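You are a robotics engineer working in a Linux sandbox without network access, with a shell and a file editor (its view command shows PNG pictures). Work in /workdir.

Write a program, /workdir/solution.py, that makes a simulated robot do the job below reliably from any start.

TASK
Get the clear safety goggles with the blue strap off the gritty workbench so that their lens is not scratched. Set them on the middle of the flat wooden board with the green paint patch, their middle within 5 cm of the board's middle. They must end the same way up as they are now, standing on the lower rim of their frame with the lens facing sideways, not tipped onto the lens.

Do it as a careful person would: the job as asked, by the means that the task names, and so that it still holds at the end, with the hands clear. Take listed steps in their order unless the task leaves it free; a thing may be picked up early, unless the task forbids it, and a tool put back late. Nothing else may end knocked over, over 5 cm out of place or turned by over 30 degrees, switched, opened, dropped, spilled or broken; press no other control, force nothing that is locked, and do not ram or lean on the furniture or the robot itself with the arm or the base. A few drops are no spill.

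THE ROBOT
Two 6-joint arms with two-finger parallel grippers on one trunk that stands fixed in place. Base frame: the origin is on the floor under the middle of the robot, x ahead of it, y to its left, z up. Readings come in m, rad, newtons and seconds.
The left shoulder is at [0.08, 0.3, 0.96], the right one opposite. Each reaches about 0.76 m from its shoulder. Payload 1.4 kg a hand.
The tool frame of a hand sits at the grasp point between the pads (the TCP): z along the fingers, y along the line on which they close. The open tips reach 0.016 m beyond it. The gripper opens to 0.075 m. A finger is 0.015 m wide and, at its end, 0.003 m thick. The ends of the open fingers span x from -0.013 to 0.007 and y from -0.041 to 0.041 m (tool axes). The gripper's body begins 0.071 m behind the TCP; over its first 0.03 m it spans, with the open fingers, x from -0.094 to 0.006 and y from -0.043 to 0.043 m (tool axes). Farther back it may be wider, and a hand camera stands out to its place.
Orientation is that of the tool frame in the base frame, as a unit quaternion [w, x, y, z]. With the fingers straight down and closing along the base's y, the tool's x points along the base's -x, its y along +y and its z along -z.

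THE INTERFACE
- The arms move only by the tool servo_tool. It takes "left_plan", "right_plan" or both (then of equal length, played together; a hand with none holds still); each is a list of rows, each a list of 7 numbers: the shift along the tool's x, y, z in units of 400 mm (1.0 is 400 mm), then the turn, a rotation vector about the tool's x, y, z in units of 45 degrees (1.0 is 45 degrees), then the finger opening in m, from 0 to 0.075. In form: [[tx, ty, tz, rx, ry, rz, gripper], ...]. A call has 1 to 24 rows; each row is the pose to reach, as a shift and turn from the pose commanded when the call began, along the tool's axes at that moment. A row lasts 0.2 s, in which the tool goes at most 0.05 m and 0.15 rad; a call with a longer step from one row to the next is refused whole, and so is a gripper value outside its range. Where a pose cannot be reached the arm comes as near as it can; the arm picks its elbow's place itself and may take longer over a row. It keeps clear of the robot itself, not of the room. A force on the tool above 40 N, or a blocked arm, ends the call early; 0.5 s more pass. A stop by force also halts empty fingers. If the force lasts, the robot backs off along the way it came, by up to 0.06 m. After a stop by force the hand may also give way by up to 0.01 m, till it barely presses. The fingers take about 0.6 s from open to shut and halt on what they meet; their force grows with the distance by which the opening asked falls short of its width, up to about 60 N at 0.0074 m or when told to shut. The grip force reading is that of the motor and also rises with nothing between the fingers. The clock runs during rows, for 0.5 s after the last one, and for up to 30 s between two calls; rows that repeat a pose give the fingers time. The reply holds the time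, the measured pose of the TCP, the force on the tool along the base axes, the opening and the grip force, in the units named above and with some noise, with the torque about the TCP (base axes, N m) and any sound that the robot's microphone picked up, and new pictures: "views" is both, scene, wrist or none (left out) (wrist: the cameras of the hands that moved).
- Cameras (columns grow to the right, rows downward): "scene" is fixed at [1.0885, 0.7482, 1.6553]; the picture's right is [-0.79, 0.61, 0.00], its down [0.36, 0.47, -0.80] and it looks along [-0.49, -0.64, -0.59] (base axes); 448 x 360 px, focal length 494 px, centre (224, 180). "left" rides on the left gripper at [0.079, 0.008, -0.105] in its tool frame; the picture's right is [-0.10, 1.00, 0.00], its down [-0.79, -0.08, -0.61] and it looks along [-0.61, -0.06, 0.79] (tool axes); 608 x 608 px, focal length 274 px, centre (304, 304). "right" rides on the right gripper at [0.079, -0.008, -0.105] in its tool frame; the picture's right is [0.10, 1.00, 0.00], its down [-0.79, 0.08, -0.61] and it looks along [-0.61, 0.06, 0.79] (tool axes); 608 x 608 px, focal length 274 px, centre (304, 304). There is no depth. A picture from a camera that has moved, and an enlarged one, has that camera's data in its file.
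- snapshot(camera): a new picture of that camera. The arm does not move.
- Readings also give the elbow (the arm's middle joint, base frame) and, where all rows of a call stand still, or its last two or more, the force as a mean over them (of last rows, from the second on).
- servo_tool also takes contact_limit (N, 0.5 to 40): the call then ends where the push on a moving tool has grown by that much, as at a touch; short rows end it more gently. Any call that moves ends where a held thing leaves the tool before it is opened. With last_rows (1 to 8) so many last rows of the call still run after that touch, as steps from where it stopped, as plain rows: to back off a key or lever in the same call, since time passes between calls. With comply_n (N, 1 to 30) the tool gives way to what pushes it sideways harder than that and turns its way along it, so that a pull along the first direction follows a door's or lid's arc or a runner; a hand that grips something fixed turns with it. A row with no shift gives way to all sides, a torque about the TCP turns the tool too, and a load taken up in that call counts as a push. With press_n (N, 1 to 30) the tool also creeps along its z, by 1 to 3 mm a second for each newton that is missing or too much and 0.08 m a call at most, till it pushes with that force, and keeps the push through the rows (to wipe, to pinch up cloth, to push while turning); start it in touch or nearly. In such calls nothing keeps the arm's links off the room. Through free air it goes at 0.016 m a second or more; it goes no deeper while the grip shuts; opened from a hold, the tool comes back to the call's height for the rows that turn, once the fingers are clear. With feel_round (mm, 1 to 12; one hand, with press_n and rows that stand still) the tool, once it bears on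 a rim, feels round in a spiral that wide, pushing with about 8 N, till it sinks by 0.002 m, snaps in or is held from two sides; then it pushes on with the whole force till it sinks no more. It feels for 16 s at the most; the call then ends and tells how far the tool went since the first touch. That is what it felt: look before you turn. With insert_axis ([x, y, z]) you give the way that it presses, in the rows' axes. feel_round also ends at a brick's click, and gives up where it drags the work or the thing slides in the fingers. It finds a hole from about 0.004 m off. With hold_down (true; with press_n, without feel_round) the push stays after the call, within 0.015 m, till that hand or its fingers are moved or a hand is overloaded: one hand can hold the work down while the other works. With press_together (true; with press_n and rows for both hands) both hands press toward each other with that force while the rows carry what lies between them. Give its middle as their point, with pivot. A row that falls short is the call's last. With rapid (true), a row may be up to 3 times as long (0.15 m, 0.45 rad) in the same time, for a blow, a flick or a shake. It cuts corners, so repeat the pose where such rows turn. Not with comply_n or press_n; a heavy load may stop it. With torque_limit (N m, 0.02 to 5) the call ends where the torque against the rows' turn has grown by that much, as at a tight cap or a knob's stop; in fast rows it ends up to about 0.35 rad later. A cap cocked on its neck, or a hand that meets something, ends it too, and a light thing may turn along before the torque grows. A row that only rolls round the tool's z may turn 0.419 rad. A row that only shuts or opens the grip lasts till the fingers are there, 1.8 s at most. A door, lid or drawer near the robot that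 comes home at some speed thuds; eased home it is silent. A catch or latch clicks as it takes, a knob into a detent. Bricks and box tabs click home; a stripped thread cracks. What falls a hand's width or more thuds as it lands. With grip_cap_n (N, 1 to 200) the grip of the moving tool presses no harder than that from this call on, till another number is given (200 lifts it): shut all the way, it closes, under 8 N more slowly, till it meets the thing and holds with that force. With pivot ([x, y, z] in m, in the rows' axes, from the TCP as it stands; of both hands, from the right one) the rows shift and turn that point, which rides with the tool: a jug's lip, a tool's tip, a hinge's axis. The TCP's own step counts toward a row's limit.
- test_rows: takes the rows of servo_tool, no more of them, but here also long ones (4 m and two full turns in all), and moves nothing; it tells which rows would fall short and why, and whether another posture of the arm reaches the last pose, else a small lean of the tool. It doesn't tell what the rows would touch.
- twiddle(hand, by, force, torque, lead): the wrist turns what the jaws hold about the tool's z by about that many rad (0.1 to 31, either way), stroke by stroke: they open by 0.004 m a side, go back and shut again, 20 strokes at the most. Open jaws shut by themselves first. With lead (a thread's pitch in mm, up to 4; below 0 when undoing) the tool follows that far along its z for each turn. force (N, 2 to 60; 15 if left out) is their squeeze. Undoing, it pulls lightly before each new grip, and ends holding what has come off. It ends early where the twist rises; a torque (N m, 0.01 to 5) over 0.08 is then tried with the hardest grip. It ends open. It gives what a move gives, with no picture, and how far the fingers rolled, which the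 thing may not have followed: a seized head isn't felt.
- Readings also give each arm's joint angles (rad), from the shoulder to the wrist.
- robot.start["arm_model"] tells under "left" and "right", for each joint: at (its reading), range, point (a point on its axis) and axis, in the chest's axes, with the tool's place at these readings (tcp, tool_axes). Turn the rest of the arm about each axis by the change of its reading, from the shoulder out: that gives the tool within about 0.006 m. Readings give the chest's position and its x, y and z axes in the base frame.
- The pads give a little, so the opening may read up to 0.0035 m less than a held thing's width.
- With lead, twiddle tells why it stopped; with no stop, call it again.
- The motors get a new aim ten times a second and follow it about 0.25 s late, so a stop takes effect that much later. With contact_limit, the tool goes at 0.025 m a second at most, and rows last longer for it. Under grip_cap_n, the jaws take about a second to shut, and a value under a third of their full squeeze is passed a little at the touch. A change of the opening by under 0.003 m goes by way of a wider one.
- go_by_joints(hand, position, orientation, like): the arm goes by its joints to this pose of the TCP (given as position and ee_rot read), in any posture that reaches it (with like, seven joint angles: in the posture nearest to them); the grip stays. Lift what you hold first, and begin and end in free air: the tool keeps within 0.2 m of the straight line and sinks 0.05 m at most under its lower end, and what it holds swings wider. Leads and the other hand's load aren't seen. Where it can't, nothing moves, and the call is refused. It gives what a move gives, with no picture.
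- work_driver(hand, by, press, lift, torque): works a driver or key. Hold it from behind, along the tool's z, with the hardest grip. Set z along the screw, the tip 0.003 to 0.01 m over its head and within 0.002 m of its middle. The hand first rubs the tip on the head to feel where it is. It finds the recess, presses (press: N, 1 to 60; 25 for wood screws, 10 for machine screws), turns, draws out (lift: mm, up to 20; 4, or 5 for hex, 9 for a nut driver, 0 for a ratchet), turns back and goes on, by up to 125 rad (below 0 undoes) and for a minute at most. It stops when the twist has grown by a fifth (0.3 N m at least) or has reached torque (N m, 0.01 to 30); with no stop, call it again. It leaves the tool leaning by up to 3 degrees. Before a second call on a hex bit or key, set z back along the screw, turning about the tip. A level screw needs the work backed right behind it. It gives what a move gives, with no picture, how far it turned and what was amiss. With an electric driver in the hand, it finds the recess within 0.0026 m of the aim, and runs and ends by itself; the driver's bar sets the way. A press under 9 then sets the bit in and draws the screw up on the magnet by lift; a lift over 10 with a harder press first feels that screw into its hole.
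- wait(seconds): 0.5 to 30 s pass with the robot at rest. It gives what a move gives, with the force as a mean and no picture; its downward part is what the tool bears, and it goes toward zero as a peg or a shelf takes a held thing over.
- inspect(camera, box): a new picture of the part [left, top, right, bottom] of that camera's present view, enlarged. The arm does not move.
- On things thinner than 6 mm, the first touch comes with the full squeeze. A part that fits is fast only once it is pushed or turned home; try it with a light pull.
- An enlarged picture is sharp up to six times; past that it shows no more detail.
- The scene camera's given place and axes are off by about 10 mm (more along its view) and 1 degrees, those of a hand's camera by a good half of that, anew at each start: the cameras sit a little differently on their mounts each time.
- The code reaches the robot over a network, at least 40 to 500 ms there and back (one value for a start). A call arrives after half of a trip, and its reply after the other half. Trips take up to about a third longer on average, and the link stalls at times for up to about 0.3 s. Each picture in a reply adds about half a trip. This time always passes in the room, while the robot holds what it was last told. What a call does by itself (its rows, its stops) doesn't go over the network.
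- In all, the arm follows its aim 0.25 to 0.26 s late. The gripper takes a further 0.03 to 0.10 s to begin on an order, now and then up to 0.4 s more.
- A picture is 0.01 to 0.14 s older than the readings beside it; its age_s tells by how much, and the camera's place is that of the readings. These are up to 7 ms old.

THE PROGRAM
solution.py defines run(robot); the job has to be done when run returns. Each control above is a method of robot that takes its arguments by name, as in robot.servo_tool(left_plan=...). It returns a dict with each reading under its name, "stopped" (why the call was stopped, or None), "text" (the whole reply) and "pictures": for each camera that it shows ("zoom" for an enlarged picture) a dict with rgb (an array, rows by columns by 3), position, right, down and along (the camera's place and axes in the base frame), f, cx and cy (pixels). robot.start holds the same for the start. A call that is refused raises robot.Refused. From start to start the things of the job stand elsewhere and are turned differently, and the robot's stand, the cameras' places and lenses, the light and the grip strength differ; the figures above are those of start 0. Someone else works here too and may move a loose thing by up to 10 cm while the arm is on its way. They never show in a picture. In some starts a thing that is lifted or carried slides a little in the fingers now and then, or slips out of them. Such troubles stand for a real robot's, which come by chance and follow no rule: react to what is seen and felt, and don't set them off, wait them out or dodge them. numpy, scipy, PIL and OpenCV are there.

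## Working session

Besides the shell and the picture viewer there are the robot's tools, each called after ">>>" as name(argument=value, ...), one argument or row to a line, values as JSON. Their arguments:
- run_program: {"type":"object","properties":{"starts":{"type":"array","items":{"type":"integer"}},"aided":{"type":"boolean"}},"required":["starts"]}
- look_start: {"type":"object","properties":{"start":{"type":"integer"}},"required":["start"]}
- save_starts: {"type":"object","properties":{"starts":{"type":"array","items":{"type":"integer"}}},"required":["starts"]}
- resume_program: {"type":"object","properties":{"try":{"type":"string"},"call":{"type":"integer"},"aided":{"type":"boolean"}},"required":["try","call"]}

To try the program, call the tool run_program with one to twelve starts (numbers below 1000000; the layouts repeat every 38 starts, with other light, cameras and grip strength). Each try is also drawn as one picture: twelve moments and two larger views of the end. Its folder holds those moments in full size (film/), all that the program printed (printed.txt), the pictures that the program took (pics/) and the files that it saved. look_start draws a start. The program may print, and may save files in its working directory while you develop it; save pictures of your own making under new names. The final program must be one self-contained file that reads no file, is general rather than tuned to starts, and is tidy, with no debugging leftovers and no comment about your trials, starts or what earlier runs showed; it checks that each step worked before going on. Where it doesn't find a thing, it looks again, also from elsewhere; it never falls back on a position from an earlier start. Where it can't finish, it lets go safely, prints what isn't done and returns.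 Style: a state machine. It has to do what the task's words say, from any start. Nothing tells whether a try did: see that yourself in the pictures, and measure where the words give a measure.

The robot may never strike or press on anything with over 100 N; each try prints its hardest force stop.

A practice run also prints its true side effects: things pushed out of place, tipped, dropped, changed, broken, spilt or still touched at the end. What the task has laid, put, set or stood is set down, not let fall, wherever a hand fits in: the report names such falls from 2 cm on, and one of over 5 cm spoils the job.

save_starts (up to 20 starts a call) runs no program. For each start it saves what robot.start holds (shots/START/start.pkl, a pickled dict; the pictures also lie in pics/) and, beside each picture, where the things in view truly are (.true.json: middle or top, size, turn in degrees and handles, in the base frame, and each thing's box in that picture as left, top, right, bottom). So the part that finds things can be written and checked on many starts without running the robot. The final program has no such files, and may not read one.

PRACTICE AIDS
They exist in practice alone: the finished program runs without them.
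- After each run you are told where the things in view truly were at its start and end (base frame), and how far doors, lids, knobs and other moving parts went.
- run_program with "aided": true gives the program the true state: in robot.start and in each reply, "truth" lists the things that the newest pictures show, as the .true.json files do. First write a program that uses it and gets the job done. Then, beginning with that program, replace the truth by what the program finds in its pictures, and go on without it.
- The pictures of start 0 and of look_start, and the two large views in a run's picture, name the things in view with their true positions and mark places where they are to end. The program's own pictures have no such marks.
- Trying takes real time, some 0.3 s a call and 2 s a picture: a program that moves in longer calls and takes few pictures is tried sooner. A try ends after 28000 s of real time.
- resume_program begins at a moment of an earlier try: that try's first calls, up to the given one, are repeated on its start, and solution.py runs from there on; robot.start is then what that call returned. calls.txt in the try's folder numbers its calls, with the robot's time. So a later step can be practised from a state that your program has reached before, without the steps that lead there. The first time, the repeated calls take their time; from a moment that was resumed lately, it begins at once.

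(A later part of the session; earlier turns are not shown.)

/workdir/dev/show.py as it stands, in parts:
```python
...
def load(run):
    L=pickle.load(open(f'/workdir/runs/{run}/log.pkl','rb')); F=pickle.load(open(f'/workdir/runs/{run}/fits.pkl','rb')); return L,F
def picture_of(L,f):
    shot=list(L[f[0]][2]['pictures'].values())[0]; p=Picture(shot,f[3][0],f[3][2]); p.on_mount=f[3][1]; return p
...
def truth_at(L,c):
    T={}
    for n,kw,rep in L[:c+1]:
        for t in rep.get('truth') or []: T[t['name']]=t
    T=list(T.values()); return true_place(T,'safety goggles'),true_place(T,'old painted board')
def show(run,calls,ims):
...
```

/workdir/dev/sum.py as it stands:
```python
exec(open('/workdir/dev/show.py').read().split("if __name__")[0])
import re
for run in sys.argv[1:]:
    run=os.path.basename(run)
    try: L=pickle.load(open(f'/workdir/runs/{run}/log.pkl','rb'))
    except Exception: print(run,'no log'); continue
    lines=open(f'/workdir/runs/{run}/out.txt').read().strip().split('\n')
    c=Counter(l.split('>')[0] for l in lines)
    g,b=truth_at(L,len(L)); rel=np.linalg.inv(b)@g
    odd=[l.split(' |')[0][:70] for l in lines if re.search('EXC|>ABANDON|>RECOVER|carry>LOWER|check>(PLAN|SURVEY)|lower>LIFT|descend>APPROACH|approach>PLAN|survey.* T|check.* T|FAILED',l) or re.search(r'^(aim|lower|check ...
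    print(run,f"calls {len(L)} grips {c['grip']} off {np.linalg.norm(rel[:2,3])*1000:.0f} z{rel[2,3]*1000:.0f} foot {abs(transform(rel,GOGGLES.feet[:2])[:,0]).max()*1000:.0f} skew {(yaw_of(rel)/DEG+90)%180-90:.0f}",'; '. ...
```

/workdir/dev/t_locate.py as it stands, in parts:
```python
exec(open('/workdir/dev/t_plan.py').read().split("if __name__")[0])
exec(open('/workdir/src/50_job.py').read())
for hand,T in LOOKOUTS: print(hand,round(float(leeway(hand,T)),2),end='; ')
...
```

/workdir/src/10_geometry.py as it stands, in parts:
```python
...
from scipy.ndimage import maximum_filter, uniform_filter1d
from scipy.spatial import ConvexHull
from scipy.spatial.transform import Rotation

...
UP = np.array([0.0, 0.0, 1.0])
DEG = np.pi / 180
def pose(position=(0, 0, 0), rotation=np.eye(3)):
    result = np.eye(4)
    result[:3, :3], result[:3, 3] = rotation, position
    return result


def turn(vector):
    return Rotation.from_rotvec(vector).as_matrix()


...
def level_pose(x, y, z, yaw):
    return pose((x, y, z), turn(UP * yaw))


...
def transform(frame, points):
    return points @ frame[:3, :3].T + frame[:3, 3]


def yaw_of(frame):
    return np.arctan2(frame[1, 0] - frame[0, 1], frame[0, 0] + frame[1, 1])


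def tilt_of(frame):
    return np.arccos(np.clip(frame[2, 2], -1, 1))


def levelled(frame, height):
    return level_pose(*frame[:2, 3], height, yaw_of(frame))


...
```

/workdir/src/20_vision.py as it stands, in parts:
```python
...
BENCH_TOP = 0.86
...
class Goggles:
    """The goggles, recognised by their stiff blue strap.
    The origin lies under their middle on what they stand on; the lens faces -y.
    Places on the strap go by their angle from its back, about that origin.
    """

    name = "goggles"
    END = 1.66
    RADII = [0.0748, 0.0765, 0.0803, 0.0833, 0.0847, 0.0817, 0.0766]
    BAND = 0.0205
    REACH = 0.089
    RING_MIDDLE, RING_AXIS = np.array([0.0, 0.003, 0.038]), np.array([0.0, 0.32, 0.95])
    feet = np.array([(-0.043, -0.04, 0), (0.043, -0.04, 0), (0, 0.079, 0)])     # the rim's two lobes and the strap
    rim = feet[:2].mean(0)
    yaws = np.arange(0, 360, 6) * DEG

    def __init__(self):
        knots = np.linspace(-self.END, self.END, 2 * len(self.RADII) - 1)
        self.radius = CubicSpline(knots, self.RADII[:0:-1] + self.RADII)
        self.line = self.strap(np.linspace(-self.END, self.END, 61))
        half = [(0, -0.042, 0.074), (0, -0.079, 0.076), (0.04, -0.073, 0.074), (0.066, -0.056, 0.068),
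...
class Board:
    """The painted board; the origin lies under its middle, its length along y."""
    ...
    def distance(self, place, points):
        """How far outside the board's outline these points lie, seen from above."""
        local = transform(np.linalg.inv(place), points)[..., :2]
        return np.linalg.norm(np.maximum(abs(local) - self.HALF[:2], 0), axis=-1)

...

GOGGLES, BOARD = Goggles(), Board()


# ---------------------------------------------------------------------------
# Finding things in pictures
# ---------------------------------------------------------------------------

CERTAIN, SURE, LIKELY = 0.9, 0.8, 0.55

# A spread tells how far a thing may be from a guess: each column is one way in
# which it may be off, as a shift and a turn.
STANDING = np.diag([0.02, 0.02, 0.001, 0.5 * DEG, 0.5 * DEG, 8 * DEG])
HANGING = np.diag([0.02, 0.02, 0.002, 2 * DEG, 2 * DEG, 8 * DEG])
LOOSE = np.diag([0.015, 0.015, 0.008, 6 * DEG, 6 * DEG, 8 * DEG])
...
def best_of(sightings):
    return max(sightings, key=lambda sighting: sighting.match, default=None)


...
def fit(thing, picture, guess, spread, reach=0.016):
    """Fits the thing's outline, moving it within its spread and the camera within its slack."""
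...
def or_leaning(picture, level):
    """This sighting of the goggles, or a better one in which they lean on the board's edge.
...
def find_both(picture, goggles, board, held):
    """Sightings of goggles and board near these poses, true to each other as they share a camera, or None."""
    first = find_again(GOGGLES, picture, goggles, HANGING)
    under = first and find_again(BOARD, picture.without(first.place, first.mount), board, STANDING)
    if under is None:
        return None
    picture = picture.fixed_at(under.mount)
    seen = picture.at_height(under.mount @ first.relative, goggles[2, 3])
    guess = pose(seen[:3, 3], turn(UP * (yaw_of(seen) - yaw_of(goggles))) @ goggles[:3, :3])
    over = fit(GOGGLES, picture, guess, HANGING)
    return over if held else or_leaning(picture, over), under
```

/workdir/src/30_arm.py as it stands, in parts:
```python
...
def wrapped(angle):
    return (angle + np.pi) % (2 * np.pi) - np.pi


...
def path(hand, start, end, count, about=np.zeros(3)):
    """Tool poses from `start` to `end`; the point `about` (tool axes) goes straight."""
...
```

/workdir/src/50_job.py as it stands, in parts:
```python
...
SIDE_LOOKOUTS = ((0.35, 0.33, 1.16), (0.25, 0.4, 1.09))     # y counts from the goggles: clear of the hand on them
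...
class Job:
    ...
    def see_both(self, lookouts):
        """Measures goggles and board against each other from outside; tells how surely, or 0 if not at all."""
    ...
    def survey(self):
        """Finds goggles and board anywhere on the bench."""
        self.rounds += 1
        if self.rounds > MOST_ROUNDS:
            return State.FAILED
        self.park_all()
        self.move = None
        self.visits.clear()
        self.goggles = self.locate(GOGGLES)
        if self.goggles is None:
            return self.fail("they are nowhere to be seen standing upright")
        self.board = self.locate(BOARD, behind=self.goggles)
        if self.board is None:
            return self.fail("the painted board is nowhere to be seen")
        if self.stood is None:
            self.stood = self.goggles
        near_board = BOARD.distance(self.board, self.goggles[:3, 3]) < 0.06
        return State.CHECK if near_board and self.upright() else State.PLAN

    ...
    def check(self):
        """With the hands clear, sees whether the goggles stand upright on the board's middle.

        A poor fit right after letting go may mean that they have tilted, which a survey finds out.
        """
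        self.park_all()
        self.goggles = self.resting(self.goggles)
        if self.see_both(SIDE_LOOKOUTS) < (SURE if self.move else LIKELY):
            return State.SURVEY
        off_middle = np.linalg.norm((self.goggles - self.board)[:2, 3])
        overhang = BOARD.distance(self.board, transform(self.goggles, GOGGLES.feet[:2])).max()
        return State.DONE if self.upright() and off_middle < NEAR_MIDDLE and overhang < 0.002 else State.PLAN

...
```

>>> run_program(
  starts=[209,210,211,212,213,214,215,216,217,218,219,220],
  aided=true,
)

```text
start 209: the program ran to its end; ended at 88 s after 57 calls; force stops 0; side effects: none; picture: runs/022_start209/film.png
truly, at the start (base frame, m): safety goggles middle [0.431, -0.183, 0.897], turned -97.0 degrees; old painted board middle [0.374, 0.146, 0.87], turned 23.0 degrees; oilstone middle [0.602, 0.18, 0.876], turned -90.0 degrees; wedge carton middle [0.671, 0.393, 0.918], turned -111.0 degrees; pine block middle [0.605, -0.335, 0.895], turned -90.0 degrees; nail middle [0.605, -0.28, 0.946], slid to 0.0 (shut 0.0, open 0.029); paring chisel middle [0.685, 0.16, 0.87], turned 84.0 degrees; right screw middle [0.605, -0.135, 0.909], turned to 0.0 degrees (shut -1080.0, open 0.0); beech block with a brass plate middle [0.605, -0.095, 0.883], turned -90.0 degrees; left screw thread middle [0.605, -0.055, 0.91], slid to -0.0075 (shut -0.008, open 0.0); left screw middle [0.605, -0.055, 0.917], turned to -1080.0 degrees (shut -1080.0, open 0.0); marked pine rail middle [0.765, 0.15, 0.88], turned -90.0 degrees
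truly, at the end (base frame, m): safety goggles middle [0.381, 0.152, 0.917], turned -148.0 degrees; old painted board middle [0.374, 0.146, 0.87], turned 23.0 degrees; mortar lump middle [0.563, -0.515, 0.865], turned -40.0 degrees; mortar lump middle [0.582, -0.453, 0.864], turned -90.0 degrees; pine block middle [0.605, -0.335, 0.895], turned -90.0 degrees; nail middle [0.605, -0.28, 0.946], slid to 0.0 (shut 0.0, open 0.029)
truly, parts that move: nail slides from 0 (shut) to 29 (open) mm: 0 at the start, 0 to 0 on the way, 0 at the end; right screw turns from -1080 (shut) to 0 (open) degrees: 0 at the start, 0 to 0 on the way, 0 at the end; left screw thread slides from -8 (shut) to 0 (open) mm: -7.5 at the start, -7.5 to -7.5 on the way, -7.5 at the end; left screw turns from -1080 (shut) to 0 (open) degrees: -1080 at the start, -1080 to -1080 on the way, -1080 at the end; ultrasonic bath timer knob turns from 0 (shut) to 270 (open) degrees: 0 at the start, 0 to 0 on the way, 0 at the end
LIFT was cut short: stopped in row 1 (right hand): the held thing left the tool; the commanded pose is now the measured one
Done: the goggles stand on the middle of the board.

start 210: the program ran to its end; ended at 128 s after 81 calls; force stops 0; side effects: none; picture: runs/022_start210/film.png
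truly, at the start (base frame, m): safety goggles middle [0.487, -0.115, 0.897], turned -83.0 degrees; old painted board middle [0.522, 0.127, 0.87], turned -4.0 degrees; mortar lump middle [0.632, -0.403, 0.864], turned -90.0 degrees; pine block middle [0.655, -0.285, 0.895], turned -90.0 degrees; oilstone middle [0.652, 0.23, 0.876], turned -90.0 degrees; mortar lump middle [0.613, -0.465, 0.865], turned -40.0 degrees; right screw middle [0.655, -0.085, 0.909], turned to 0.0 degrees (shut -1080.0, open 0.0); paring chisel middle [0.735, 0.21, 0.87], turned 84.0 degrees; sanding block middle [0.745, -0.355, 0.875], turned -88.0 degrees; wedge carton middle [0.721, 0.443, 0.918], turned -111.0 degrees; centre punch middle [0.748, -0.215, 0.865], turned -66.0 degrees; beech block with a brass plate middle [0.655, -0.045, 0.883], turned -90.0 degrees; oak chisel middle [0.388, 0.666, 0.901], turned 21.0 degrees; left screw thread middle [0.655, -0.005, 0.91], slid to -0.0075 (shut -0.008, open 0.0); left screw middle [0.655, -0.005, 0.917], turned to -1080.0 degrees (shut -1080.0, open 0.0); tool tub middle [0.384, 0.7, 0.902], turned -90.0 degrees
truly, at the end (base frame, m): safety goggles middle [0.512, 0.133, 0.917], turned 160.0 degrees; old painted board middle [0.522, 0.127, 0.87], turned -4.0 degrees; big screwdriver middle [0.355, 0.592, 0.896], turned -172.0 degrees; ash tool handle middle [0.263, 0.682, 0.896], turned -78.0 degrees; wide chisel middle [0.385, 0.646, 0.882], turned 178.0 degrees; oak chisel middle [0.388, 0.666, 0.901], turned 21.0 degrees; stubby screwdriver middle [0.291, 0.718, 0.886], turned 97.0 degrees; orange pliers middle [0.411, 0.694, 0.899], turned -155.0 degrees; tool tub middle [0.384, 0.7, 0.902], turned -90.0 degrees; long-nose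 pliers middle [0.366, 0.72, 0.881], turned -146.0 degrees; rusty bolster middle [0.412, 0.726, 0.906], turned 178.0 degrees; mortise chisel middle [0.46, 0.7, 0.888], turned -162.0 degrees; beech tool handle middle [0.296, 0.779, 0.9], turned -8.0 degrees; weathered packer middle [0.3, 0.777, 0.874], turned 179.0 degrees; narrow chisel middle [0.388, 0.75, 0.88], turned -178.0 degrees; grey bolster middle [0.5, 0.714, 0.914], turned -99.0 degrees
truly, parts that move: right screw turns from -1080 (shut) to 0 (open) degrees: 0 at the start, 0 to 0 on the way, 0 at the end; left screw thread slides from -8 (shut) to 0 (open) mm: -7.5 at the start, -7.5 to -7.5 on the way, -7.5 at the end; left screw turns from -1080 (shut) to 0 (open) degrees: -1080 at the start, -1080 to -1080 on the way, -1080 at the end; nail slides from 0 (shut) to 29 (open) mm: 0 at the start, 0 to 0 on the way, 0 at the end
Done: the goggles stand on the middle of the board.

start 211: the program ran to its end; ended at 104 s after 78 calls; force stops 0; side effects: none; picture: runs/022_start211/film.png
truly, at the start (base frame, m): safety goggles middle [0.494, -0.187, 0.897], turned 155.0 degrees; old painted board middle [0.494, 0.287, 0.87], turned 79.0 degrees; pine block middle [0.705, -0.235, 0.895], turned -90.0 degrees; nail middle [0.705, -0.18, 0.946], slid to 0.0 (shut 0.0, open 0.029); mortar lump middle [0.664, -0.586, 0.865], turned 10.0 degrees; sanding block middle [0.795, -0.305, 0.875], turned -88.0 degrees; oilstone middle [0.702, 0.28, 0.876], turned -90.0 degrees; right screw middle [0.705, -0.035, 0.909], turned to 0.0 degrees (shut -1080.0, open 0.0); oil can middle [0.55, -0.27, 0.533], turned 70.0 degrees; beech block with a brass plate middle [0.705, 0.005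, 0.883], turned -90.0 degrees; chalked brick middle [0.78, -0.52, 0.9], turned -90.0 degrees; brick cutting tray middle [0.78, -0.52, 0.882], turned -90.0 degrees
truly, at the end (base frame, m): safety goggles middle [0.494, 0.298, 0.917], turned -87.0 degrees; old painted board middle [0.493, 0.288, 0.87], turned 80.0 degrees; tool tub middle [0.434, 0.75, 0.902], turned -90.0 degrees; mortar lump middle [0.663, -0.415, 0.865], turned -40.0 degrees
truly, parts that move: nail slides from 0 (shut) to 29 (open) mm: 0 at the start, 0 to 0 on the way, 0 at the end; right screw turns from -1080 (shut) to 0 (open) degrees: 0 at the start, 0 to 0 on the way, 0 at the end; left screw turns from -1080 (shut) to 0 (open) degrees: -1080 at the start, -1080 to -1080 on the way, -1080 at the end; left screw thread slides from -8 (shut) to 0 (open) mm: -7.5 at the start, -7.5 to -7.5 on the way, -7.5 at the end; vice screw bar turns from 0 (shut) to 200 (open) degrees: 0 at the start, 0 to 0 on the way, 0 at the end; vice jaw slides from 0 (shut) to 80 (open) mm: 0 at the start, 0 to 0 on the way, 0 at the end
Done: the goggles stand on the middle of the board.

start 212: the program ran to its end; ended at 109 s after 83 calls; force stops 0; side effects: none; picture: runs/022_start212/film.png
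truly, at the start (base frame, m): safety goggles middle [0.512, -0.19, 0.897], turned -27.0 degrees; old painted board middle [0.509, 0.099, 0.87], turned 114.0 degrees; oilstone middle [0.702, 0.23, 0.876], turned -90.0 degrees; paring chisel middle [0.785, 0.21, 0.87], turned 84.0 degrees; pine block middle [0.705, -0.285, 0.895], turned -90.0 degrees; wedge carton middle [0.771, 0.443, 0.918], turned -111.0 degrees; nail middle [0.705, -0.23, 0.946], slid to 0.0 (shut 0.0, open 0.029); left screw thread middle [0.705, -0.005, 0.91], slid to -0.0075 (shut -0.008, open 0.0); left screw middle [0.705, -0.005, 0.917], turned to -1080.0 degrees (shut -1080.0, open 0.0)
truly, at the end (base frame, m): safety goggles middle [0.493, 0.109, 0.917], turned 83.0 degrees; old painted board middle [0.509, 0.099, 0.87], turned 113.0 degrees; split chisel handle middle [0.365, 0.621, 0.884], turned 6.0 degrees; big screwdriver middle [0.405, 0.592, 0.896], turned -172.0 degrees; long chisel middle [0.448, 0.592, 0.887], turned 180.0 degrees; maroon screwdriver middle [0.426, 0.612, 0.889], turned -172.0 degrees; wide chisel middle [0.435, 0.646, 0.882], turned 178.0 degrees; tool tub middle [0.434, 0.7, 0.902], turned -90.0 degrees; clear screwdriver middle [0.518, 0.622, 0.893], turned 172.0 degrees; rusty bolster middle [0.462, 0.726, 0.906], turned 178.0 degrees; mortise chisel middle [0.51, 0.7, 0.888], turned -162.0 degrees; cold chisel middle [0.553, 0.689, 0.886], turned -166.0 degrees; grey bolster middle [0.55, 0.714, 0.914], turned -99.0 degrees; oak packer middle [0.548, 0.705, 0.872], turned -85.0 degrees
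truly, parts that move: nail slides from 0 (shut) to 29 (open) mm: 0 at the start, 0 to 0 on the way, 0 at the end; left screw thread slides from -8 (shut) to 0 (open) mm: -7.5 at the start, -7.5 to -7.5 on the way, -7.5 at the end; left screw turns from -1080 (shut) to 0 (open) degrees: -1080 at the start, -1080 to -1080 on the way, -1080 at the end; right screw turns from -1080 (shut) to 0 (open) degrees: 0 at the start, 0 to 0 on the way, 0 at the end
Done: the goggles stand on the middle of the board.

start 213: the program ran to its end; ended at 121 s after 89 calls; force stops 0; side effects: none; picture: runs/022_start213/film.png
truly, at the start (base frame, m): safety goggles middle [0.458, -0.221, 0.897], turned 151.0 degrees; old painted board middle [0.431, 0.222, 0.87], turned -41.0 degrees; big screwdriver middle [0.355, 0.542, 0.896], turned -172.0 degrees; wide chisel middle [0.385, 0.596, 0.882], turned 178.0 degrees; oak chisel middle [0.388, 0.616, 0.901], turned 21.0 degrees; ash tool handle middle [0.263, 0.632, 0.896], turned -78.0 degrees; pine block middle [0.655, -0.335, 0.895], turned -90.0 degrees; orange pliers middle [0.411, 0.644, 0.899], turned -155.0 degrees; stubby screwdriver middle [0.291, 0.668, 0.886], turned 97.0 degrees; tool tub middle [0.384, 0.65, 0.902], turned -90.0 degrees; oilstone middle [0.652, 0.18, 0.876], turned -90.0 degrees; long-nose pliers middle [0.366, 0.67, 0.881], turned -146.0 degrees; mortar lump middle [0.613, -0.515, 0.865], turned -40.0 degrees; mortise chisel middle [0.46, 0.65, 0.888], turned -162.0 degrees; right screw middle [0.655, -0.135, 0.909], turned to 0.0 degrees (shut -1080.0, open 0.0); rusty bolster middle [0.412, 0.676, 0.906], turned 178.0 degrees
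truly, at the end (base frame, m): safety goggles middle [0.428, 0.225, 0.917], turned 130.0 degrees; old painted board middle [0.431, 0.222, 0.87], turned -41.0 degrees; big screwdriver middle [0.355, 0.542, 0.896], turned -172.0 degrees; ash tool handle middle [0.263, 0.632, 0.896], turned -78.0 degrees; wide chisel middle [0.385, 0.596, 0.882], turned 178.0 degrees; oak chisel middle [0.388, 0.616, 0.901], turned 21.0 degrees; small chisel middle [0.347, 0.62, 0.869], turned -178.0 degrees; stubby screwdriver middle [0.291, 0.668, 0.886], turned 97.0 degrees; broken chisel handle middle [0.338, 0.637, 0.877], turned -173.0 degrees; orange pliers middle [0.411, 0.644, 0.899], turned -155.0 degrees; tool tub middle [0.384, 0.65, 0.902], turned -90.0 degrees; long-nose pliers middle [0.366, 0.67, 0.881], turned -146.0 degrees; rusty bolster middle [0.412, 0.676, 0.906], turned 178.0 degrees; beech tool handle middle [0.296, 0.729, 0.9], turned -8.0 degrees; mortise chisel middle [0.46, 0.65, 0.888], turned -162.0 degrees; narrow chisel middle [0.388, 0.7, 0.88], turned -178.0 degrees
truly, parts that move: right screw turns from -1080 (shut) to 0 (open) degrees: 0 at the start, 0 to 0 on the way, 0 at the end; nail slides from 0 (shut) to 29 (open) mm: 0 at the start, 0 to 0 on the way, 0 at the end; left screw turns from -1080 (shut) to 0 (open) degrees: -1080 at the start, -1080 to -1080 on the way, -1080 at the end; left screw thread slides from -8 (shut) to 0 (open) mm: -7.5 at the start, -7.5 to -7.5 on the way, -7.5 at the end
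Done: the goggles stand on the middle of the board.

start 214: the program ran to its end; ended at 59 s after 47 calls; force stops 0; side effects: none; picture: runs/022_start214/film.png
truly, at the start (base frame, m): safety goggles middle [0.399, -0.122, 0.897], turned 86.0 degrees; old painted board middle [0.385, 0.124, 0.87], turned 15.0 degrees; pine block middle [0.605, -0.335, 0.895], turned -90.0 degrees; oilstone middle [0.602, 0.18, 0.876], turned -90.0 degrees; right screw middle [0.605, -0.135, 0.909], turned to 0.0 degrees (shut -1080.0, open 0.0); mortar lump middle [0.563, -0.515, 0.865], turned -40.0 degrees; beech block with a brass plate middle [0.605, -0.095, 0.883], turned -90.0 degrees; wedge carton middle [0.671, 0.393, 0.918], turned -111.0 degrees; centre punch middle [0.698, -0.265, 0.865], turned -66.0 degrees; sanding block middle [0.695, -0.405, 0.875], turned -88.0 degrees; paring chisel middle [0.685, 0.16, 0.87], turned 84.0 degrees; left screw thread middle [0.605, -0.055, 0.91], slid to -0.0075 (shut -0.008, open 0.0); left screw middle [0.605, -0.055, 0.917], turned to -1080.0 degrees (shut -1080.0, open 0.0); burred cold chisel middle [0.752, -0.35, 0.87], turned -95.0 degrees; steel flat bar middle [0.705, -0.095, 0.865], turned -90.0 degrees; brick middle [0.45, -0.13, 0.537], turned -86.0 degrees
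truly, at the end (base frame, m): safety goggles middle [0.373, 0.118, 0.917], turned 176.0 degrees; old painted board middle [0.385, 0.124, 0.87], turned 15.0 degrees; mortar lump middle [0.563, -0.515, 0.865], turned -40.0 degrees; mortar lump middle [0.582, -0.453, 0.864], turned -90.0 degrees; pine block middle [0.605, -0.335, 0.895], turned -90.0 degrees
truly, parts that move: right screw turns from -1080 (shut) to 0 (open) degrees: 0 at the start, 0 to 0 on the way, 0 at the end; left screw thread slides from -8 (shut) to 0 (open) mm: -7.5 at the start, -7.5 to -7.5 on the way, -7.5 at the end; left screw turns from -1080 (shut) to 0 (open) degrees: -1080 at the start, -1080 to -1080 on the way, -1080 at the end; nail slides from 0 (shut) to 29 (open) mm: 0 at the start, 0 to 0 on the way, 0 at the end
Done: the goggles stand on the middle of the board.

start 215: the program ran to its end; ended at 61 s after 42 calls; force stops 0; side effects: none; picture: runs/022_start215/film.png
truly, at the start (base frame, m): safety goggles middle [0.518, -0.089, 0.897], turned -70.0 degrees; old painted board middle [0.484, 0.148, 0.87], turned 82.0 degrees; pine block middle [0.705, -0.335, 0.895], turned -90.0 degrees; oilstone middle [0.702, 0.18, 0.876], turned -90.0 degrees; mortar lump middle [0.663, -0.515, 0.865], turned -40.0 degrees; right screw middle [0.705, -0.135, 0.909], turned to 0.0 degrees (shut -1080.0, open 0.0); tool tub middle [0.434, 0.65, 0.902], turned -90.0 degrees; mortise chisel middle [0.51, 0.65, 0.888], turned -162.0 degrees; beech block with a brass plate middle [0.705, -0.095, 0.883], turned -90.0 degrees; rusty bolster middle [0.462, 0.676, 0.906], turned 178.0 degrees; wedge carton middle [0.771, 0.393, 0.918], turned -111.0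 degrees; left screw thread middle [0.705, -0.055, 0.91], slid to -0.0075 (shut -0.008, open 0.0); left screw middle [0.705, -0.055, 0.917], turned to -1080.0 degrees (shut -1080.0, open 0.0); grey bolster middle [0.55, 0.664, 0.914], turned -99.0 degrees; paring chisel middle [0.785, 0.16, 0.87], turned 84.0 degrees; orange screwdriver middle [0.459, 0.738, 0.883], turned -174.0 degrees
truly, at the end (base frame, m): safety goggles middle [0.483, 0.138, 0.917], turned -107.0 degrees; old painted board middle [0.484, 0.148, 0.87], turned 82.0 degrees; ash tool handle middle [0.313, 0.632, 0.896], turned -78.0 degrees; big screwdriver middle [0.405, 0.542, 0.896], turned -172.0 degrees; stubby screwdriver middle [0.341, 0.668, 0.886], turned 97.0 degrees; oak chisel middle [0.438, 0.616, 0.901], turned 21.0 degrees; orange pliers middle [0.461, 0.644, 0.899], turned -155.0 degrees; tool tub middle [0.434, 0.65, 0.902], turned -90.0 degrees; beech tool handle middle [0.346, 0.729, 0.9], turned -8.0 degrees; striped screwdriver middle [0.307, 0.757, 0.93], turned 175.0 degrees; rusty bolster middle [0.462, 0.676, 0.906], turned 178.0 degrees; weathered packer middle [0.35, 0.727, 0.874], turned 179.0 degrees; narrow chisel middle [0.438, 0.7, 0.88], turned -178.0 degrees; mortise chisel middle [0.51, 0.65, 0.888], turned -162.0 degrees; red screwdriver middle [0.364, 0.749, 0.881], turned 173.0 degrees; grey bolster middle [0.55, 0.664, 0.914], turned -99.0 degrees
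truly, parts that move: right screw turns from -1080 (shut) to 0 (open) degrees: 0 at the start, 0 to 0 on the way, 0 at the end; left screw thread slides from -8 (shut) to 0 (open) mm: -7.5 at the start, -7.5 to -7.5 on the way, -7.5 at the end; left screw turns from -1080 (shut) to 0 (open) degrees: -1080 at the start, -1080 to -1080 on the way, -1080 at the end; nail slides from 0 (shut) to 29 (open) mm: 0 at the start, 0 to 0 on the way, 0 at the end
Done: the goggles stand on the middle of the board.

start 216: the program ran to its end; ended at 54 s after 45 calls; force stops 0; side effects: none; picture: runs/022_start216/film.png
truly, at the start (base frame, m): safety goggles middle [0.482, 0.006, 0.897], turned -25.0 degrees; old painted board middle [0.508, 0.22, 0.87], turned 95.0 degrees; pine block middle [0.705, -0.285, 0.895], turned -90.0 degrees; right screw middle [0.705, -0.085, 0.909], turned to 0.0 degrees (shut -1080.0, open 0.0); ash tool handle middle [0.313, 0.682, 0.896], turned -78.0 degrees; oak chisel middle [0.438, 0.666, 0.901], turned 21.0 degrees; dark chisel middle [0.283, 0.713, 0.871], turned -85.0 degrees; oilstone middle [0.702, 0.23, 0.876], turned -90.0 degrees; beech block with a brass plate middle [0.705, -0.045, 0.883], turned -90.0 degrees; stubby screwdriver middle [0.341, 0.718, 0.886], turned 97.0 degrees; centre punch middle [0.798, -0.215, 0.865], turned -66.0 degrees; tool tub middle [0.434, 0.7, 0.902], turned -90.0 degrees; left screw thread middle [0.705, -0.005, 0.91], slid to -0.0075 (shut -0.008, open 0.0); left screw middle [0.705, -0.005, 0.917], turned to -1080.0 degrees (shut -1080.0, open 0.0); oil can middle [0.55, -0.32, 0.533], turned 70.0 degrees; brick middle [0.55, -0.08, 0.537], turned -86.0 degrees
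truly, at the end (base frame, m): safety goggles middle [0.508, 0.218, 0.917], turned -77.0 degrees; old painted board middle [0.508, 0.22, 0.87], turned 95.0 degrees; big screwdriver middle [0.405, 0.592, 0.896], turned -172.0 degrees; ash tool handle middle [0.313, 0.682, 0.896], turned -78.0 degrees; oak chisel middle [0.438, 0.666, 0.901], turned 21.0 degrees; stubby screwdriver middle [0.341, 0.718, 0.886], turned 97.0 degrees; orange pliers middle [0.461, 0.694, 0.899], turned -155.0 degrees; tool tub middle [0.434, 0.7, 0.902], turned -90.0 degrees; long-nose pliers middle [0.416, 0.72, 0.881], turned -146.0 degrees; rusty bolster middle [0.462, 0.726, 0.906], turned 178.0 degrees; beech tool handle middle [0.346, 0.779, 0.9], turned -8.0 degrees; weathered packer middle [0.35, 0.777, 0.874], turned 179.0 degrees; mortise chisel middle [0.51, 0.7, 0.888], turned -162.0 degrees; striped screwdriver middle [0.307, 0.807, 0.93], turned 175.0 degrees; narrow chisel middle [0.438, 0.75, 0.88], turned -178.0 degrees; red screwdriver middle [0.364, 0.799, 0.881], turned 173.0 degrees
truly, parts that move: right screw turns from -1080 (shut) to 0 (open) degrees: 0 at the start, 0 to 0 on the way, 0 at the end; left screw thread slides from -8 (shut) to 0 (open) mm: -7.5 at the start, -7.5 to -7.5 on the way, -7.5 at the end; left screw turns from -1080 (shut) to 0 (open) degrees: -1080 at the start, -1080 to -1080 on the way, -1080 at the end; nail slides from 0 (shut) to 29 (open) mm: 0 at the start, 0 to 0 on the way, 0 at the end; orange pliers handle turns from 0 (shut) to 28 (open) degrees: 0 at the start, 0 to 0 on the way, 0 at the end; vice jaw slides from 0 (shut) to 80 (open) mm: 0 at the start, 0 to 0 on the way, 0 at the end
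Done: the goggles stand on the middle of the board.

start 217: the program ran to its end; ended at 68 s after 52 calls; force stops 0; side effects: none; picture: runs/022_start217/film.png
truly, at the start (base frame, m): safety goggles middle [0.375, -0.276, 0.897], turned 121.0 degrees; old painted board middle [0.471, 0.141, 0.87], turned 176.0 degrees; oilstone middle [0.602, 0.18, 0.876], turned -90.0 degrees; wedge carton middle [0.671, 0.393, 0.918], turned -111.0 degrees; pine block middle [0.605, -0.335, 0.895], turned -90.0 degrees; paring chisel middle [0.685, 0.16, 0.87], turned 84.0 degrees; nail middle [0.605, -0.28, 0.946], slid to 0.0 (shut 0.0, open 0.029); tool tub middle [0.334, 0.65, 0.902], turned -90.0 degrees; right screw middle [0.605, -0.135, 0.909], turned to 0.0 degrees (shut -1080.0, open 0.0); marked pine rail middle [0.765, 0.15, 0.88], turned -90.0 degrees; left screw thread middle [0.605, -0.055, 0.91], slid to -0.0075 (shut -0.008, open 0.0); mortar lump middle [0.564, -0.686, 0.865], turned 10.0 degrees; left screw middle [0.605, -0.055, 0.917], turned to -1080.0 degrees (shut -1080.0, open 0.0); beech block with a brass plate middle [0.605, -0.095, 0.883], turned -90.0 degrees
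truly, at the end (base frame, m): safety goggles middle [0.455, 0.151, 0.917], turned 157.0 degrees; old painted board middle [0.471, 0.141, 0.87], turned 176.0 degrees; big screwdriver middle [0.305, 0.542, 0.896], turned -172.0 degrees; ash tool handle middle [0.213, 0.632, 0.896], turned -78.0 degrees; oak chisel middle [0.338, 0.616, 0.901], turned 21.0 degrees; stubby screwdriver middle [0.241, 0.668, 0.886], turned 97.0 degrees; orange pliers middle [0.361, 0.644, 0.899], turned -155.0 degrees; tool tub middle [0.334, 0.65, 0.902], turned -90.0 degrees; rusty bolster middle [0.362, 0.676, 0.906], turned 178.0 degrees; bradawl middle [0.346, 0.665, 0.872], turned -171.0 degrees; mortise chisel middle [0.41, 0.65, 0.888], turned -162.0 degrees; beech tool handle middle [0.246, 0.729, 0.9], turned -8.0 degrees; narrow chisel middle [0.338, 0.7, 0.88], turned -178.0 degrees; grey bolster middle [0.45, 0.664, 0.914], turned -99.0 degrees; weathered packer middle [0.25, 0.727, 0.874], turned 179.0 degrees; striped screwdriver middle [0.207, 0.757, 0.93], turned 175.0 degrees
truly, parts that move: nail slides from 0 (shut) to 29 (open) mm: 0 at the start, 0 to 0 on the way, 0 at the end; right screw turns from -1080 (shut) to 0 (open) degrees: 0 at the start, 0 to 0 on the way, 0 at the end; left screw thread slides from -8 (shut) to 0 (open) mm: -7.5 at the start, -7.5 to -7.5 on the way, -7.5 at the end; left screw turns from -1080 (shut) to 0 (open) degrees: -1080 at the start, -1080 to -1080 on the way, -1080 at the end
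Done: the goggles stand on the middle of the board.

start 218: the program ran to its end; ended at 72 s after 55 calls; force stops 0; side effects: none; picture: runs/022_start218/film.png
truly, at the start (base frame, m): safety goggles middle [0.456, -0.19, 0.897], turned -62.0 degrees; old painted board middle [0.44, 0.184, 0.87], turned -114.0 degrees; mortar lump middle [0.613, -0.415, 0.865], turned -40.0 degrees; pine block middle [0.655, -0.235, 0.895], turned -90.0 degrees; bent pin middle [0.665, -0.238, 0.937], turned -90.0 degrees; oilstone middle [0.652, 0.28, 0.876], turned -90.0 degrees; nail middle [0.655, -0.18, 0.946], slid to 0.0 (shut 0.0, open 0.029); chalked brick middle [0.73, -0.52, 0.9], turned -90.0 degrees; brick cutting tray middle [0.73, -0.52, 0.882], turned -90.0 degrees; sanding block middle [0.745, -0.305, 0.875], turned -88.0 degrees; oak chisel middle [0.388, 0.716, 0.901], turned 21.0 degrees; ash tool handle middle [0.263, 0.732, 0.896], turned -78.0 degrees; paring chisel middle [0.735, 0.26, 0.87], turned 84.0 degrees; left screw thread middle [0.655, 0.045, 0.91], slid to -0.0075 (shut -0.008, open 0.0); left screw middle [0.655, 0.045, 0.917], turned to -1080.0 degrees (shut -1080.0, open 0.0); centre punch middle [0.748, -0.165, 0.865], turned -66.0 degrees
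truly, at the end (base frame, m): safety goggles middle [0.441, 0.184, 0.917], turned 75.0 degrees; old painted board middle [0.44, 0.184, 0.87], turned -114.0 degrees; ash tool handle middle [0.263, 0.732, 0.896], turned -78.0 degrees; oak chisel middle [0.388, 0.716, 0.901], turned 21.0 degrees; dark chisel middle [0.233, 0.763, 0.871], turned -85.0 degrees; orange pliers middle [0.411, 0.744, 0.899], turned -155.0 degrees; mortar lump middle [0.613, -0.415, 0.865], turned -40.0 degrees; tool tub middle [0.384, 0.75, 0.902], turned -90.0 degrees; rusty bolster middle [0.412, 0.776, 0.906], turned 178.0 degrees; mortar lump middle [0.632, -0.353, 0.864], turned -90.0 degrees; mortar lump middle [0.614, -0.586, 0.865], turned 10.0 degrees; mortise chisel middle [0.46, 0.75, 0.888], turned -162.0 degrees; beech tool handle middle [0.296, 0.829, 0.9], turned -8.0 degrees; grey bolster middle [0.5, 0.764, 0.914], turned -99.0 degrees; striped screwdriver middle [0.257, 0.857, 0.93], turned 175.0 degrees
truly, parts that move: nail slides from 0 (shut) to 29 (open) mm: 0 at the start, 0 to 0 on the way, 0 at the end; left screw thread slides from -8 (shut) to 0 (open) mm: -7.5 at the start, -7.5 to -7.5 on the way, -7.5 at the end; left screw turns from -1080 (shut) to 0 (open) degrees: -1080 at the start, -1080 to -1080 on the way, -1080 at the end; right screw turns from -1080 (shut) to 0 (open) degrees: 0 at the start, 0 to 0 on the way, 0 at the end
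Done: the goggles stand on the middle of the board.

start 219: the program ran to its end; ended at 98 s after 69 calls; force stops 0; side effects: none; picture: runs/022_start219/film.png
truly, at the start (base frame, m): safety goggles middle [0.413, -0.062, 0.897], turned -84.0 degrees; old painted board middle [0.477, 0.193, 0.87], turned -14.0 degrees; pine block middle [0.655, -0.285, 0.895], turned -90.0 degrees; oilstone middle [0.652, 0.23, 0.876], turned -90.0 degrees; right screw middle [0.655, -0.085, 0.909], turned to 0.0 degrees (shut -1080.0, open 0.0); paring chisel middle [0.735, 0.21, 0.87], turned 84.0 degrees; wedge carton middle [0.721, 0.443, 0.918], turned -111.0 degrees; beech block with a brass plate middle [0.655, -0.045, 0.883], turned -90.0 degrees; oak chisel middle [0.388, 0.666, 0.901], turned 21.0 degrees; left screw thread middle [0.655, -0.005, 0.91], slid to -0.0075 (shut -0.008, open 0.0); left screw middle [0.655, -0.005, 0.917], turned to -1080.0 degrees (shut -1080.0, open 0.0); tool tub middle [0.384, 0.7, 0.902], turned -90.0 degrees; ash tool handle middle [0.263, 0.682, 0.896], turned -78.0 degrees; stubby screwdriver middle [0.291, 0.718, 0.886], turned 97.0 degrees; long-nose pliers middle [0.366, 0.72, 0.881], turned -146.0 degrees; dark chisel middle [0.233, 0.713, 0.871], turned -85.0 degrees
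truly, at the end (base frame, m): safety goggles middle [0.489, 0.181, 0.917], turned -27.0 degrees; old painted board middle [0.477, 0.193, 0.87], turned -14.0 degrees; big screwdriver middle [0.355, 0.592, 0.896], turned -172.0 degrees; ash tool handle middle [0.263, 0.682, 0.896], turned -78.0 degrees; oak chisel middle [0.388, 0.666, 0.901], turned 21.0 degrees; dark chisel middle [0.233, 0.713, 0.871], turned -85.0 degrees; stubby screwdriver middle [0.291, 0.718, 0.886], turned 97.0 degrees; orange pliers middle [0.411, 0.694, 0.899], turned -155.0 degrees; tool tub middle [0.384, 0.7, 0.902], turned -90.0 degrees; long-nose pliers middle [0.366, 0.72, 0.881], turned -146.0 degrees; rusty bolster middle [0.412, 0.726, 0.906], turned 178.0 degrees; beech tool handle middle [0.296, 0.779, 0.9], turned -8.0 degrees; mortise chisel middle [0.46, 0.7, 0.888], turned -162.0 degrees; weathered packer middle [0.3, 0.777, 0.874], turned 179.0 degrees; narrow chisel middle [0.388, 0.75, 0.88], turned -178.0 degrees; striped screwdriver middle [0.257, 0.807, 0.93], turned 175.0 degrees
truly, parts that move: right screw turns from -1080 (shut) to 0 (open) degrees: 0 at the start, 0 to 0 on the way, 0 at the end; left screw thread slides from -8 (shut) to 0 (open) mm: -7.5 at the start, -7.5 to -7.5 on the way, -7.5 at the end; left screw turns from -1080 (shut) to 0 (open) degrees: -1080 at the start, -1080 to -1080 on the way, -1080 at the end; nail slides from 0 (shut) to 29 (open) mm: 0 at the start, 0 to 0 on the way, 0 at the end; vice jaw slides from 0 (shut) to 80 (open) mm: 0 at the start, 0 to 0 on the way, 0 at the end; vice screw bar turns from 0 (shut) to 200 (open) degrees: 0 at the start, 0 to 0 on the way, 0 at the end
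Done: the goggles stand on the middle of the board.

start 220: the program ran to its end; ended at 93 s after 79 calls; force stops 0; side effects: none; picture: runs/022_start220/film.png
truly, at the start (base frame, m): safety goggles middle [0.382, -0.155, 0.897], turned -172.0 degrees; old painted board middle [0.419, 0.242, 0.87], turned -47.0 degrees; pine block middle [0.605, -0.235, 0.895], turned -90.0 degrees; nail middle [0.605, -0.18, 0.946], slid to 0.0 (shut 0.0, open 0.029); oilstone middle [0.602, 0.28, 0.876], turned -90.0 degrees; right screw middle [0.605, -0.035, 0.909], turned to 0.0 degrees (shut -1080.0, open 0.0); chalked brick middle [0.68, -0.52, 0.9], turned -90.0 degrees; brick cutting tray middle [0.68, -0.52, 0.882], turned -90.0 degrees; burred cold chisel middle [0.752, -0.25, 0.87], turned -95.0 degrees; beech block with a brass plate middle [0.605, 0.005, 0.883], turned -90.0 degrees; paring chisel middle [0.685, 0.26, 0.87], turned 84.0 degrees; left screw thread middle [0.605, 0.045, 0.91], slid to -0.0075 (shut -0.008, open 0.0); left screw middle [0.605, 0.045, 0.917], turned to -1080.0 degrees (shut -1080.0, open 0.0); oak chisel middle [0.338, 0.716, 0.901], turned 21.0 degrees; wedge carton middle [0.671, 0.493, 0.918], turned -111.0 degrees; greasy sprocket middle [0.808, -0.18, 0.87], turned -90.0 degrees
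truly, at the end (base frame, m): safety goggles middle [0.425, 0.237, 0.917], turned 144.0 degrees; old painted board middle [0.419, 0.242, 0.87], turned -47.0 degrees; oak chisel middle [0.338, 0.716, 0.901], turned 21.0 degrees; ash tool handle middle [0.213, 0.732, 0.896], turned -78.0 degrees; stubby screwdriver middle [0.241, 0.768, 0.886], turned 97.0 degrees; tool tub middle [0.334, 0.75, 0.902], turned -90.0 degrees; mortar lump middle [0.563, -0.415, 0.865], turned -40.0 degrees; rusty bolster middle [0.362, 0.776, 0.906], turned 178.0 degrees; mortar lump middle [0.582, -0.353, 0.864], turned -90.0 degrees; narrow chisel middle [0.338, 0.8, 0.88], turned -178.0 degrees; vice jaw middle [0.303, -0.78, 0.93], slid to 0.0 (shut 0.0, open 0.08); vice screw bar middle [0.228, -0.78, 0.906], turned to 0.0 degrees (shut 0.0, open 200.0); beech tool handle middle [0.246, 0.829, 0.9], turned -8.0 degrees; mortar lump middle [0.564, -0.586, 0.865], turned 10.0 degrees; weathered packer middle [0.25, 0.827, 0.874], turned 179.0 degrees; pine block middle [0.605, -0.235, 0.895], turned -90.0 degrees
truly, parts that move: nail slides from 0 (shut) to 29 (open) mm: 0 at the start, 0 to 0 on the way, 0 at the end; right screw turns from -1080 (shut) to 0 (open) degrees: 0 at the start, 0 to 0 on the way, 0 at the end; left screw thread slides from -8 (shut) to 0 (open) mm: -7.5 at the start, -7.5 to -7.5 on the way, -7.5 at the end; left screw turns from -1080 (shut) to 0 (open) degrees: -1080 at the start, -1080 to -1080 on the way, -1080 at the end; vice jaw slides from 0 (shut) to 80 (open) mm: 0 at the start, 0 to 0 on the way, 0 at the end; vice screw bar turns from 0 (shut) to 200 (open) degrees: 0 at the start, 0 to 0 on the way, 0 at the end
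Done: the goggles stand on the middle of the board.
```

```bash
cd /workdir && python3 dev/sum.py runs/022* | cut -c1-330
```

```text
022_start209 calls 58 grips 2 off 9 z20 foot 45 skew 9 lift>EXC stopped in row 1 (right hand): the held thing left the tool; 
022_start210 calls 82 grips 2 off 12 z20 foot 42 skew -16 
022_start211 calls 79 grips 2 off 10 z20 foot 43 skew 13 approach>PLAN c39 g0.91
022_start212 calls 84 grips 1 off 19 z20 foot 42 skew -30 lower>LIFT c63 h0/0 g0.85 b0.94*0.9 <s 0.85 [-2 -2  1] -1d t1/0>
022_start213 calls 90 grips 2 off 4 z20 foot 44 skew -9 
022_start214 calls 48 grips 1 off 13 z20 foot 41 skew -19 
022_start215 calls 43 grips 1 off 10 z20 foot 46 skew -9 
022_start216 calls 46 grips 1 off 2 z20 foot 50 skew 8 approach>PLAN c10 g0.99
022_start217 calls 53 grips 1 off 19 z20 foot 44 skew -19 
022_start218 calls 56 grips 1 off 1 z20 foot 49 skew 9 
022_start219 calls 70 grips 2 off 17 z20 foot 47 skew -13 carry>RECOVER c21 ; check>PLAN c30 g0.93 b1.00 <s 0.92 [ 7 12 -9] -3d t3/9>
022_start220 calls 80 grips 2 off 8 z20 foot 42 skew 11 
```

```bash
cd /workdir && cut -c1-170 runs/022_start219/out.txt | sed -n 7,40p; echo; cut -c1-200 runs/022_start212/out.txt | tail -14
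```

```text
carry>RECOVER c21  | g[ 3 -1 32] -0d t1/9 z9
recover>SURVEY c23  | g[ 3 -1 32] -0d t1/9 z9
survey>CHECK c28  | g[11  4 -9] -4d t0/9 z9 b[ 7 -1  0] 0d
check>PLAN c30 g0.93 b1.00 <s 0.92 [ 7 12 -9] -3d t3/9> | g[17 10 -9] -3d t3/9 z9 rel[  -4 -181    9] -44d lobes-32
plan>APPROACH c30  | left a13to l33 e0.20 w0.16 [-7  0 20] -10d
approach>APPROACH c32 g0.89 | g[ 10 -12  -9] -8d t0/9 z9 err[0.5 1.3 0.2]
approach>DESCEND c34 g0.97 | g[  9 -18  -9] -8d t0/9 z9 err[-0.3  2.   0.2]
descend>GRIP c45 g0.91 g0.82 g0.90 g0.92 | g[11 -6 -9] -2d t0/9 z9
grip>LIFT c47 h9/4 | g[  5   1 -11] -6d t2/3 z18
lift>CARRY c50 h3/2 | g[  2   2 -11] -4d t2/3 z47
carry>CARRY c52 h1/1 | g[  1   2 -10] -4d t2/2 z42
carry>CARRY c54 h3/2 | g[  2   1 -11] -2d t1/0 z50
carry>AIM c56 h2/1 | g[  2   2 -10] -1d t1/2 z50
aim>LOWER c58 g0.96 b0.98*0.9 <s 0.96 [  2  12 -10] 1d t0/2> | g[ 11  10 -10] 1d t0/2 z50 err[-0.4  1.8  2.9]
lower>RELEASE c64 h1/1 g0.91 b0.97*0.9 <s 0.91 [ 2 10 -9] -0d t1/2> | g[11  4 -9] 0d t1/2 z31 rel[  5 -11  31] -10d lobes-2
release>CHECK c66  | g[1 4 2] 3d t1/1 z20
check>DONE c69 g0.99 b1.00*0.9 <s 0.99 [-1 -1  0] -1d t1/1> | g[ 4 -8  0] -1d t1/1 z20 rel[15 -9 20] -13d lobes6

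carry>CARRY c43 h0/0 | g[ 4 -8 -1] -0d t1/1 z38
carry>CARRY c45 h0/0 | g[ 5 -8 -2] -0d t0/2 z41
carry>CARRY c47 h0/1 | g[  6 -10  -2] -1d t1/2 z49
carry>AIM c49 h0/0 | g[  6 -10   0] -0d t0/2 z39
aim>CARRY c51 g0.96 b1.00*0.9 <s 0.96 [0 8 1] 2d t1/2> | g[ 3 -5  1] 2d t1/2 z38 err[ 3.2 -3.5  3.8]
carry>AIM c54 h1/1 | g[ 4 -6  1] 2d t0/1 z40
aim>LOWER c56 g0.94 b1.00*0.9 <s 0.94 [-1  7  1] -0d t1/1> | g[ 4 -7  1] 1d t1/1 z40 err[ 3.7 -3.2  2.7]
lower>LIFT c63 h0/0 g0.85 b0.94*0.9 <s 0.85 [-2 -2  1] -1d t1/0> | g[ 6 -7  1] 1d t1/0 z21 rel[17  2 21] -30d lobes-3
lift>CARRY c66 h0/0 | g[ 7 -8  2] 1d t0/1 z36
carry>AIM c69 h0/0 | g[ 6 -9  1] 0d t0/1 z37
aim>LOWER c71 g0.93 b1.00*0.9 <s 0.93 [-2  0  2] -1d t0/1> | g[ 5 -9  2] 1d t0/1 z37 err[ 3.8 -3.1  2.7]
lower>RELEASE c78 h0/0 g0.85 b0.83*0.9 <s 0.85 [-1 -4  1] -0d t1/1> | g[ 7 -7  1] 1d t1/1 z22 rel[15 11 22] -30d lobes-5
release>CHECK c80  | g[ 7 -8  3] 1d t1/1 z20
check>DONE c83 g0.99 b0.99*0.9 <s 0.99 [-1 -1  0] -0d t0/1> | g[ 3 -8  0] 1d t0/1 z20 rel[15 11 20] -30d lobes-5
```

```bash
cd /workdir && python3 - <<'E'
def edit(p,pairs):
    s=open(p).read()
    for old,new in pairs:
        assert s.count(old)==1,(p,old,s.count(old))
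        s=s.replace(old,new)
    open(p,'w').write(s)
edit('/workdir/src/10_geometry.py',[("from scipy.spatial import ConvexHull\n","from scipy.optimize import linprog\nfrom scipy.spatial import ConvexHull\n")])
edit('/workdir/src/20_vision.py',[
("""GOGGLES, BOARD = Goggles(), Board()
""",'''GOGGLES, BOARD = Goggles(), Board()


def at_rest(goggles, board):
    """The pose in which the goggles come to rest at their place: on the bench, on the board or on both."""
    level = levelled(goggles, BENCH_TOP)
    underside = np.r_[GOGGLES.feet[:2], GOGGLES.line - UP * GOGGLES.BAND / 2]
    ground = BOARD.THICK * (BOARD.distance(board, transform(level, underside)) < 0.004)
    rise = np.c_[underside[:, :2], np.ones(len(underside))]
    lowest = linprog([*GOGGLES.WEIGHT_AT, 1], -rise, np.maximum(underside[:, 2], 0) - ground, bounds=(None, None))
    slope_x, slope_y, height = lowest.x
    return level @ pose(UP * height, turn([slope_y, -slope_x, 0]))
'''),
("""    REACH = 0.089
""","""    REACH = 0.089
    WEIGHT_AT = (0.0, -0.025)
"""),
("""    over = fit(GOGGLES, picture, guess, HANGING)
    return over if held else or_leaning(picture, over), under
""","""    over = fit(GOGGLES, picture, guess, HANGING)
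    if not held:
        standing = fit(GOGGLES, picture, at_rest(over.place, under.place), HANGING, reach=0.025)
        over = or_leaning(picture, best_of([standing, over]))
    return over, under
"""),
])
edit('/workdir/src/50_job.py',[
("self.goggles[:3, 3]) < 0.06\n","self.goggles[:3, 3]) < GOGGLES.REACH + 0.01\n"),
("if self.see_both(SIDE_LOOKOUTS) < (SURE if self.move else LIKELY):","if self.see_both(SIDE_LOOKOUTS) < SURE and self.move:"),
])
E
cat > dev/both_t.py <<'E'
exec(open('/workdir/dev/show.py').read().split("if __name__")[0])
from multiprocessing import Pool
import re
jobs=[]
for run in sorted(os.path.basename(r) for r in glob.glob('/workdir/runs/017_*')+glob.glob('/workdir/runs/02[12]_*')):
    cs=[int(m.group(1)) for m in re.finditer(r'^check>\w+ c(\d+)',open(f'/workdir/runs/{run}/out.txt').read(),re.M)]
    jobs.append((run,cs))
def one(j):
    cv2.setNumThreads(1)
    run,cs=j; L,F=load(run); out=[]
    for f in F:
        if f[1]!='find_both' or f[0] not in cs: continue
        p=picture_of(L,f); g,b=truth_at(L,f[0]); tl=[t for n,kw,rep in L[:f[0]+1] for t in rep.get('truth') or [] if t['name']=='safety goggles'][-1]['tilt']
        r=find_both(p,f[2][1],f[2][-1],held=False)
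        if r is None: out.append((tl,f'{run} {f[0]} none')); continue
        t=np.linalg.inv(b)@g; e=np.linalg.inv(levelled(r[1].place,BENCH_TOP))@r[0].place
        if abs(wrapped(yaw_of(t)-yaw_of(e)))>2: e=level_pose(0,0,0,np.pi)@e
        d=(e-t)[:3,3]*1000
        if tl>2 or abs(d).max()>3 or tilt_of(e)>2.5*DEG: out.append((tl,f"{run} {f[0]} {L[f[0]][1]['camera'][0]} m{r[0].match:.2f} t{tilt_of(e)/DEG:.0f}/{tl} {np.round(d)} {wrapped(yaw_of(e)-yaw_of(t))/DEG:.0f}d"))
        else: out.append((tl,None))
    return out
with Pool(2) as P: R=sum(P.map(one,jobs,1),[])
print(sum(r[1] is None for r in R),'plain')
for r in sorted(r for r in R if r[1]): print(r[1])
E
time OMP_NUM_THREADS=1 OPENBLAS_NUM_THREADS=1 python3 dev/both_t.py
```

```text
39 plain
021_start206 243 s m0.89 t2/4 [1. 2. 1.] -4d
017_start104 70 s m0.98 t9/9 [-5. -2. -2.] -2d
022_start219 30 s m0.97 t9/9 [ 5.  4. -2.] -1d
021_start206 55 r m1.00 t13/12 [ 8.  5. -1.] -5d
021_start206 306 s m0.89 t15/14 [ 9.  3. -2.] -4d
021_start204 295 s m0.98 t15/15 [ 9.  4. -1.] 1d
021_start205 113 r m1.00 t15/15 [-8.  0. -3.] -1d
021_start205 250 r m1.00 t16/15 [12.  0. -0.] 1d
021_start206 121 s m0.97 t14/15 [-7.  1. -2.] -1d
021_start206 181 r m1.00 t16/15 [10. -3. -2.] -0d
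021_start204 155 s m0.89 t15/16 [-11.   3.  -1.] -3d
021_start204 224 l m0.99 t16/16 [ 9. -1.  0.] 1d
021_start204 371 s m0.93 t15/16 [-12.   2.  -2.] -3d
021_start204 90 s m0.98 t15/16 [10.  2. -1.] 0d
021_start205 182 s m0.92 t15/16 [12. -2. -1.] -2d
021_start205 321 r m1.00 t16/16 [-8.  2. -2.] -1d
021_start205 47 r m1.00 t15/16 [16. -2. -1.] -1d
real	0m19.761s
user	0m32.820s
sys	0m1.864s
```

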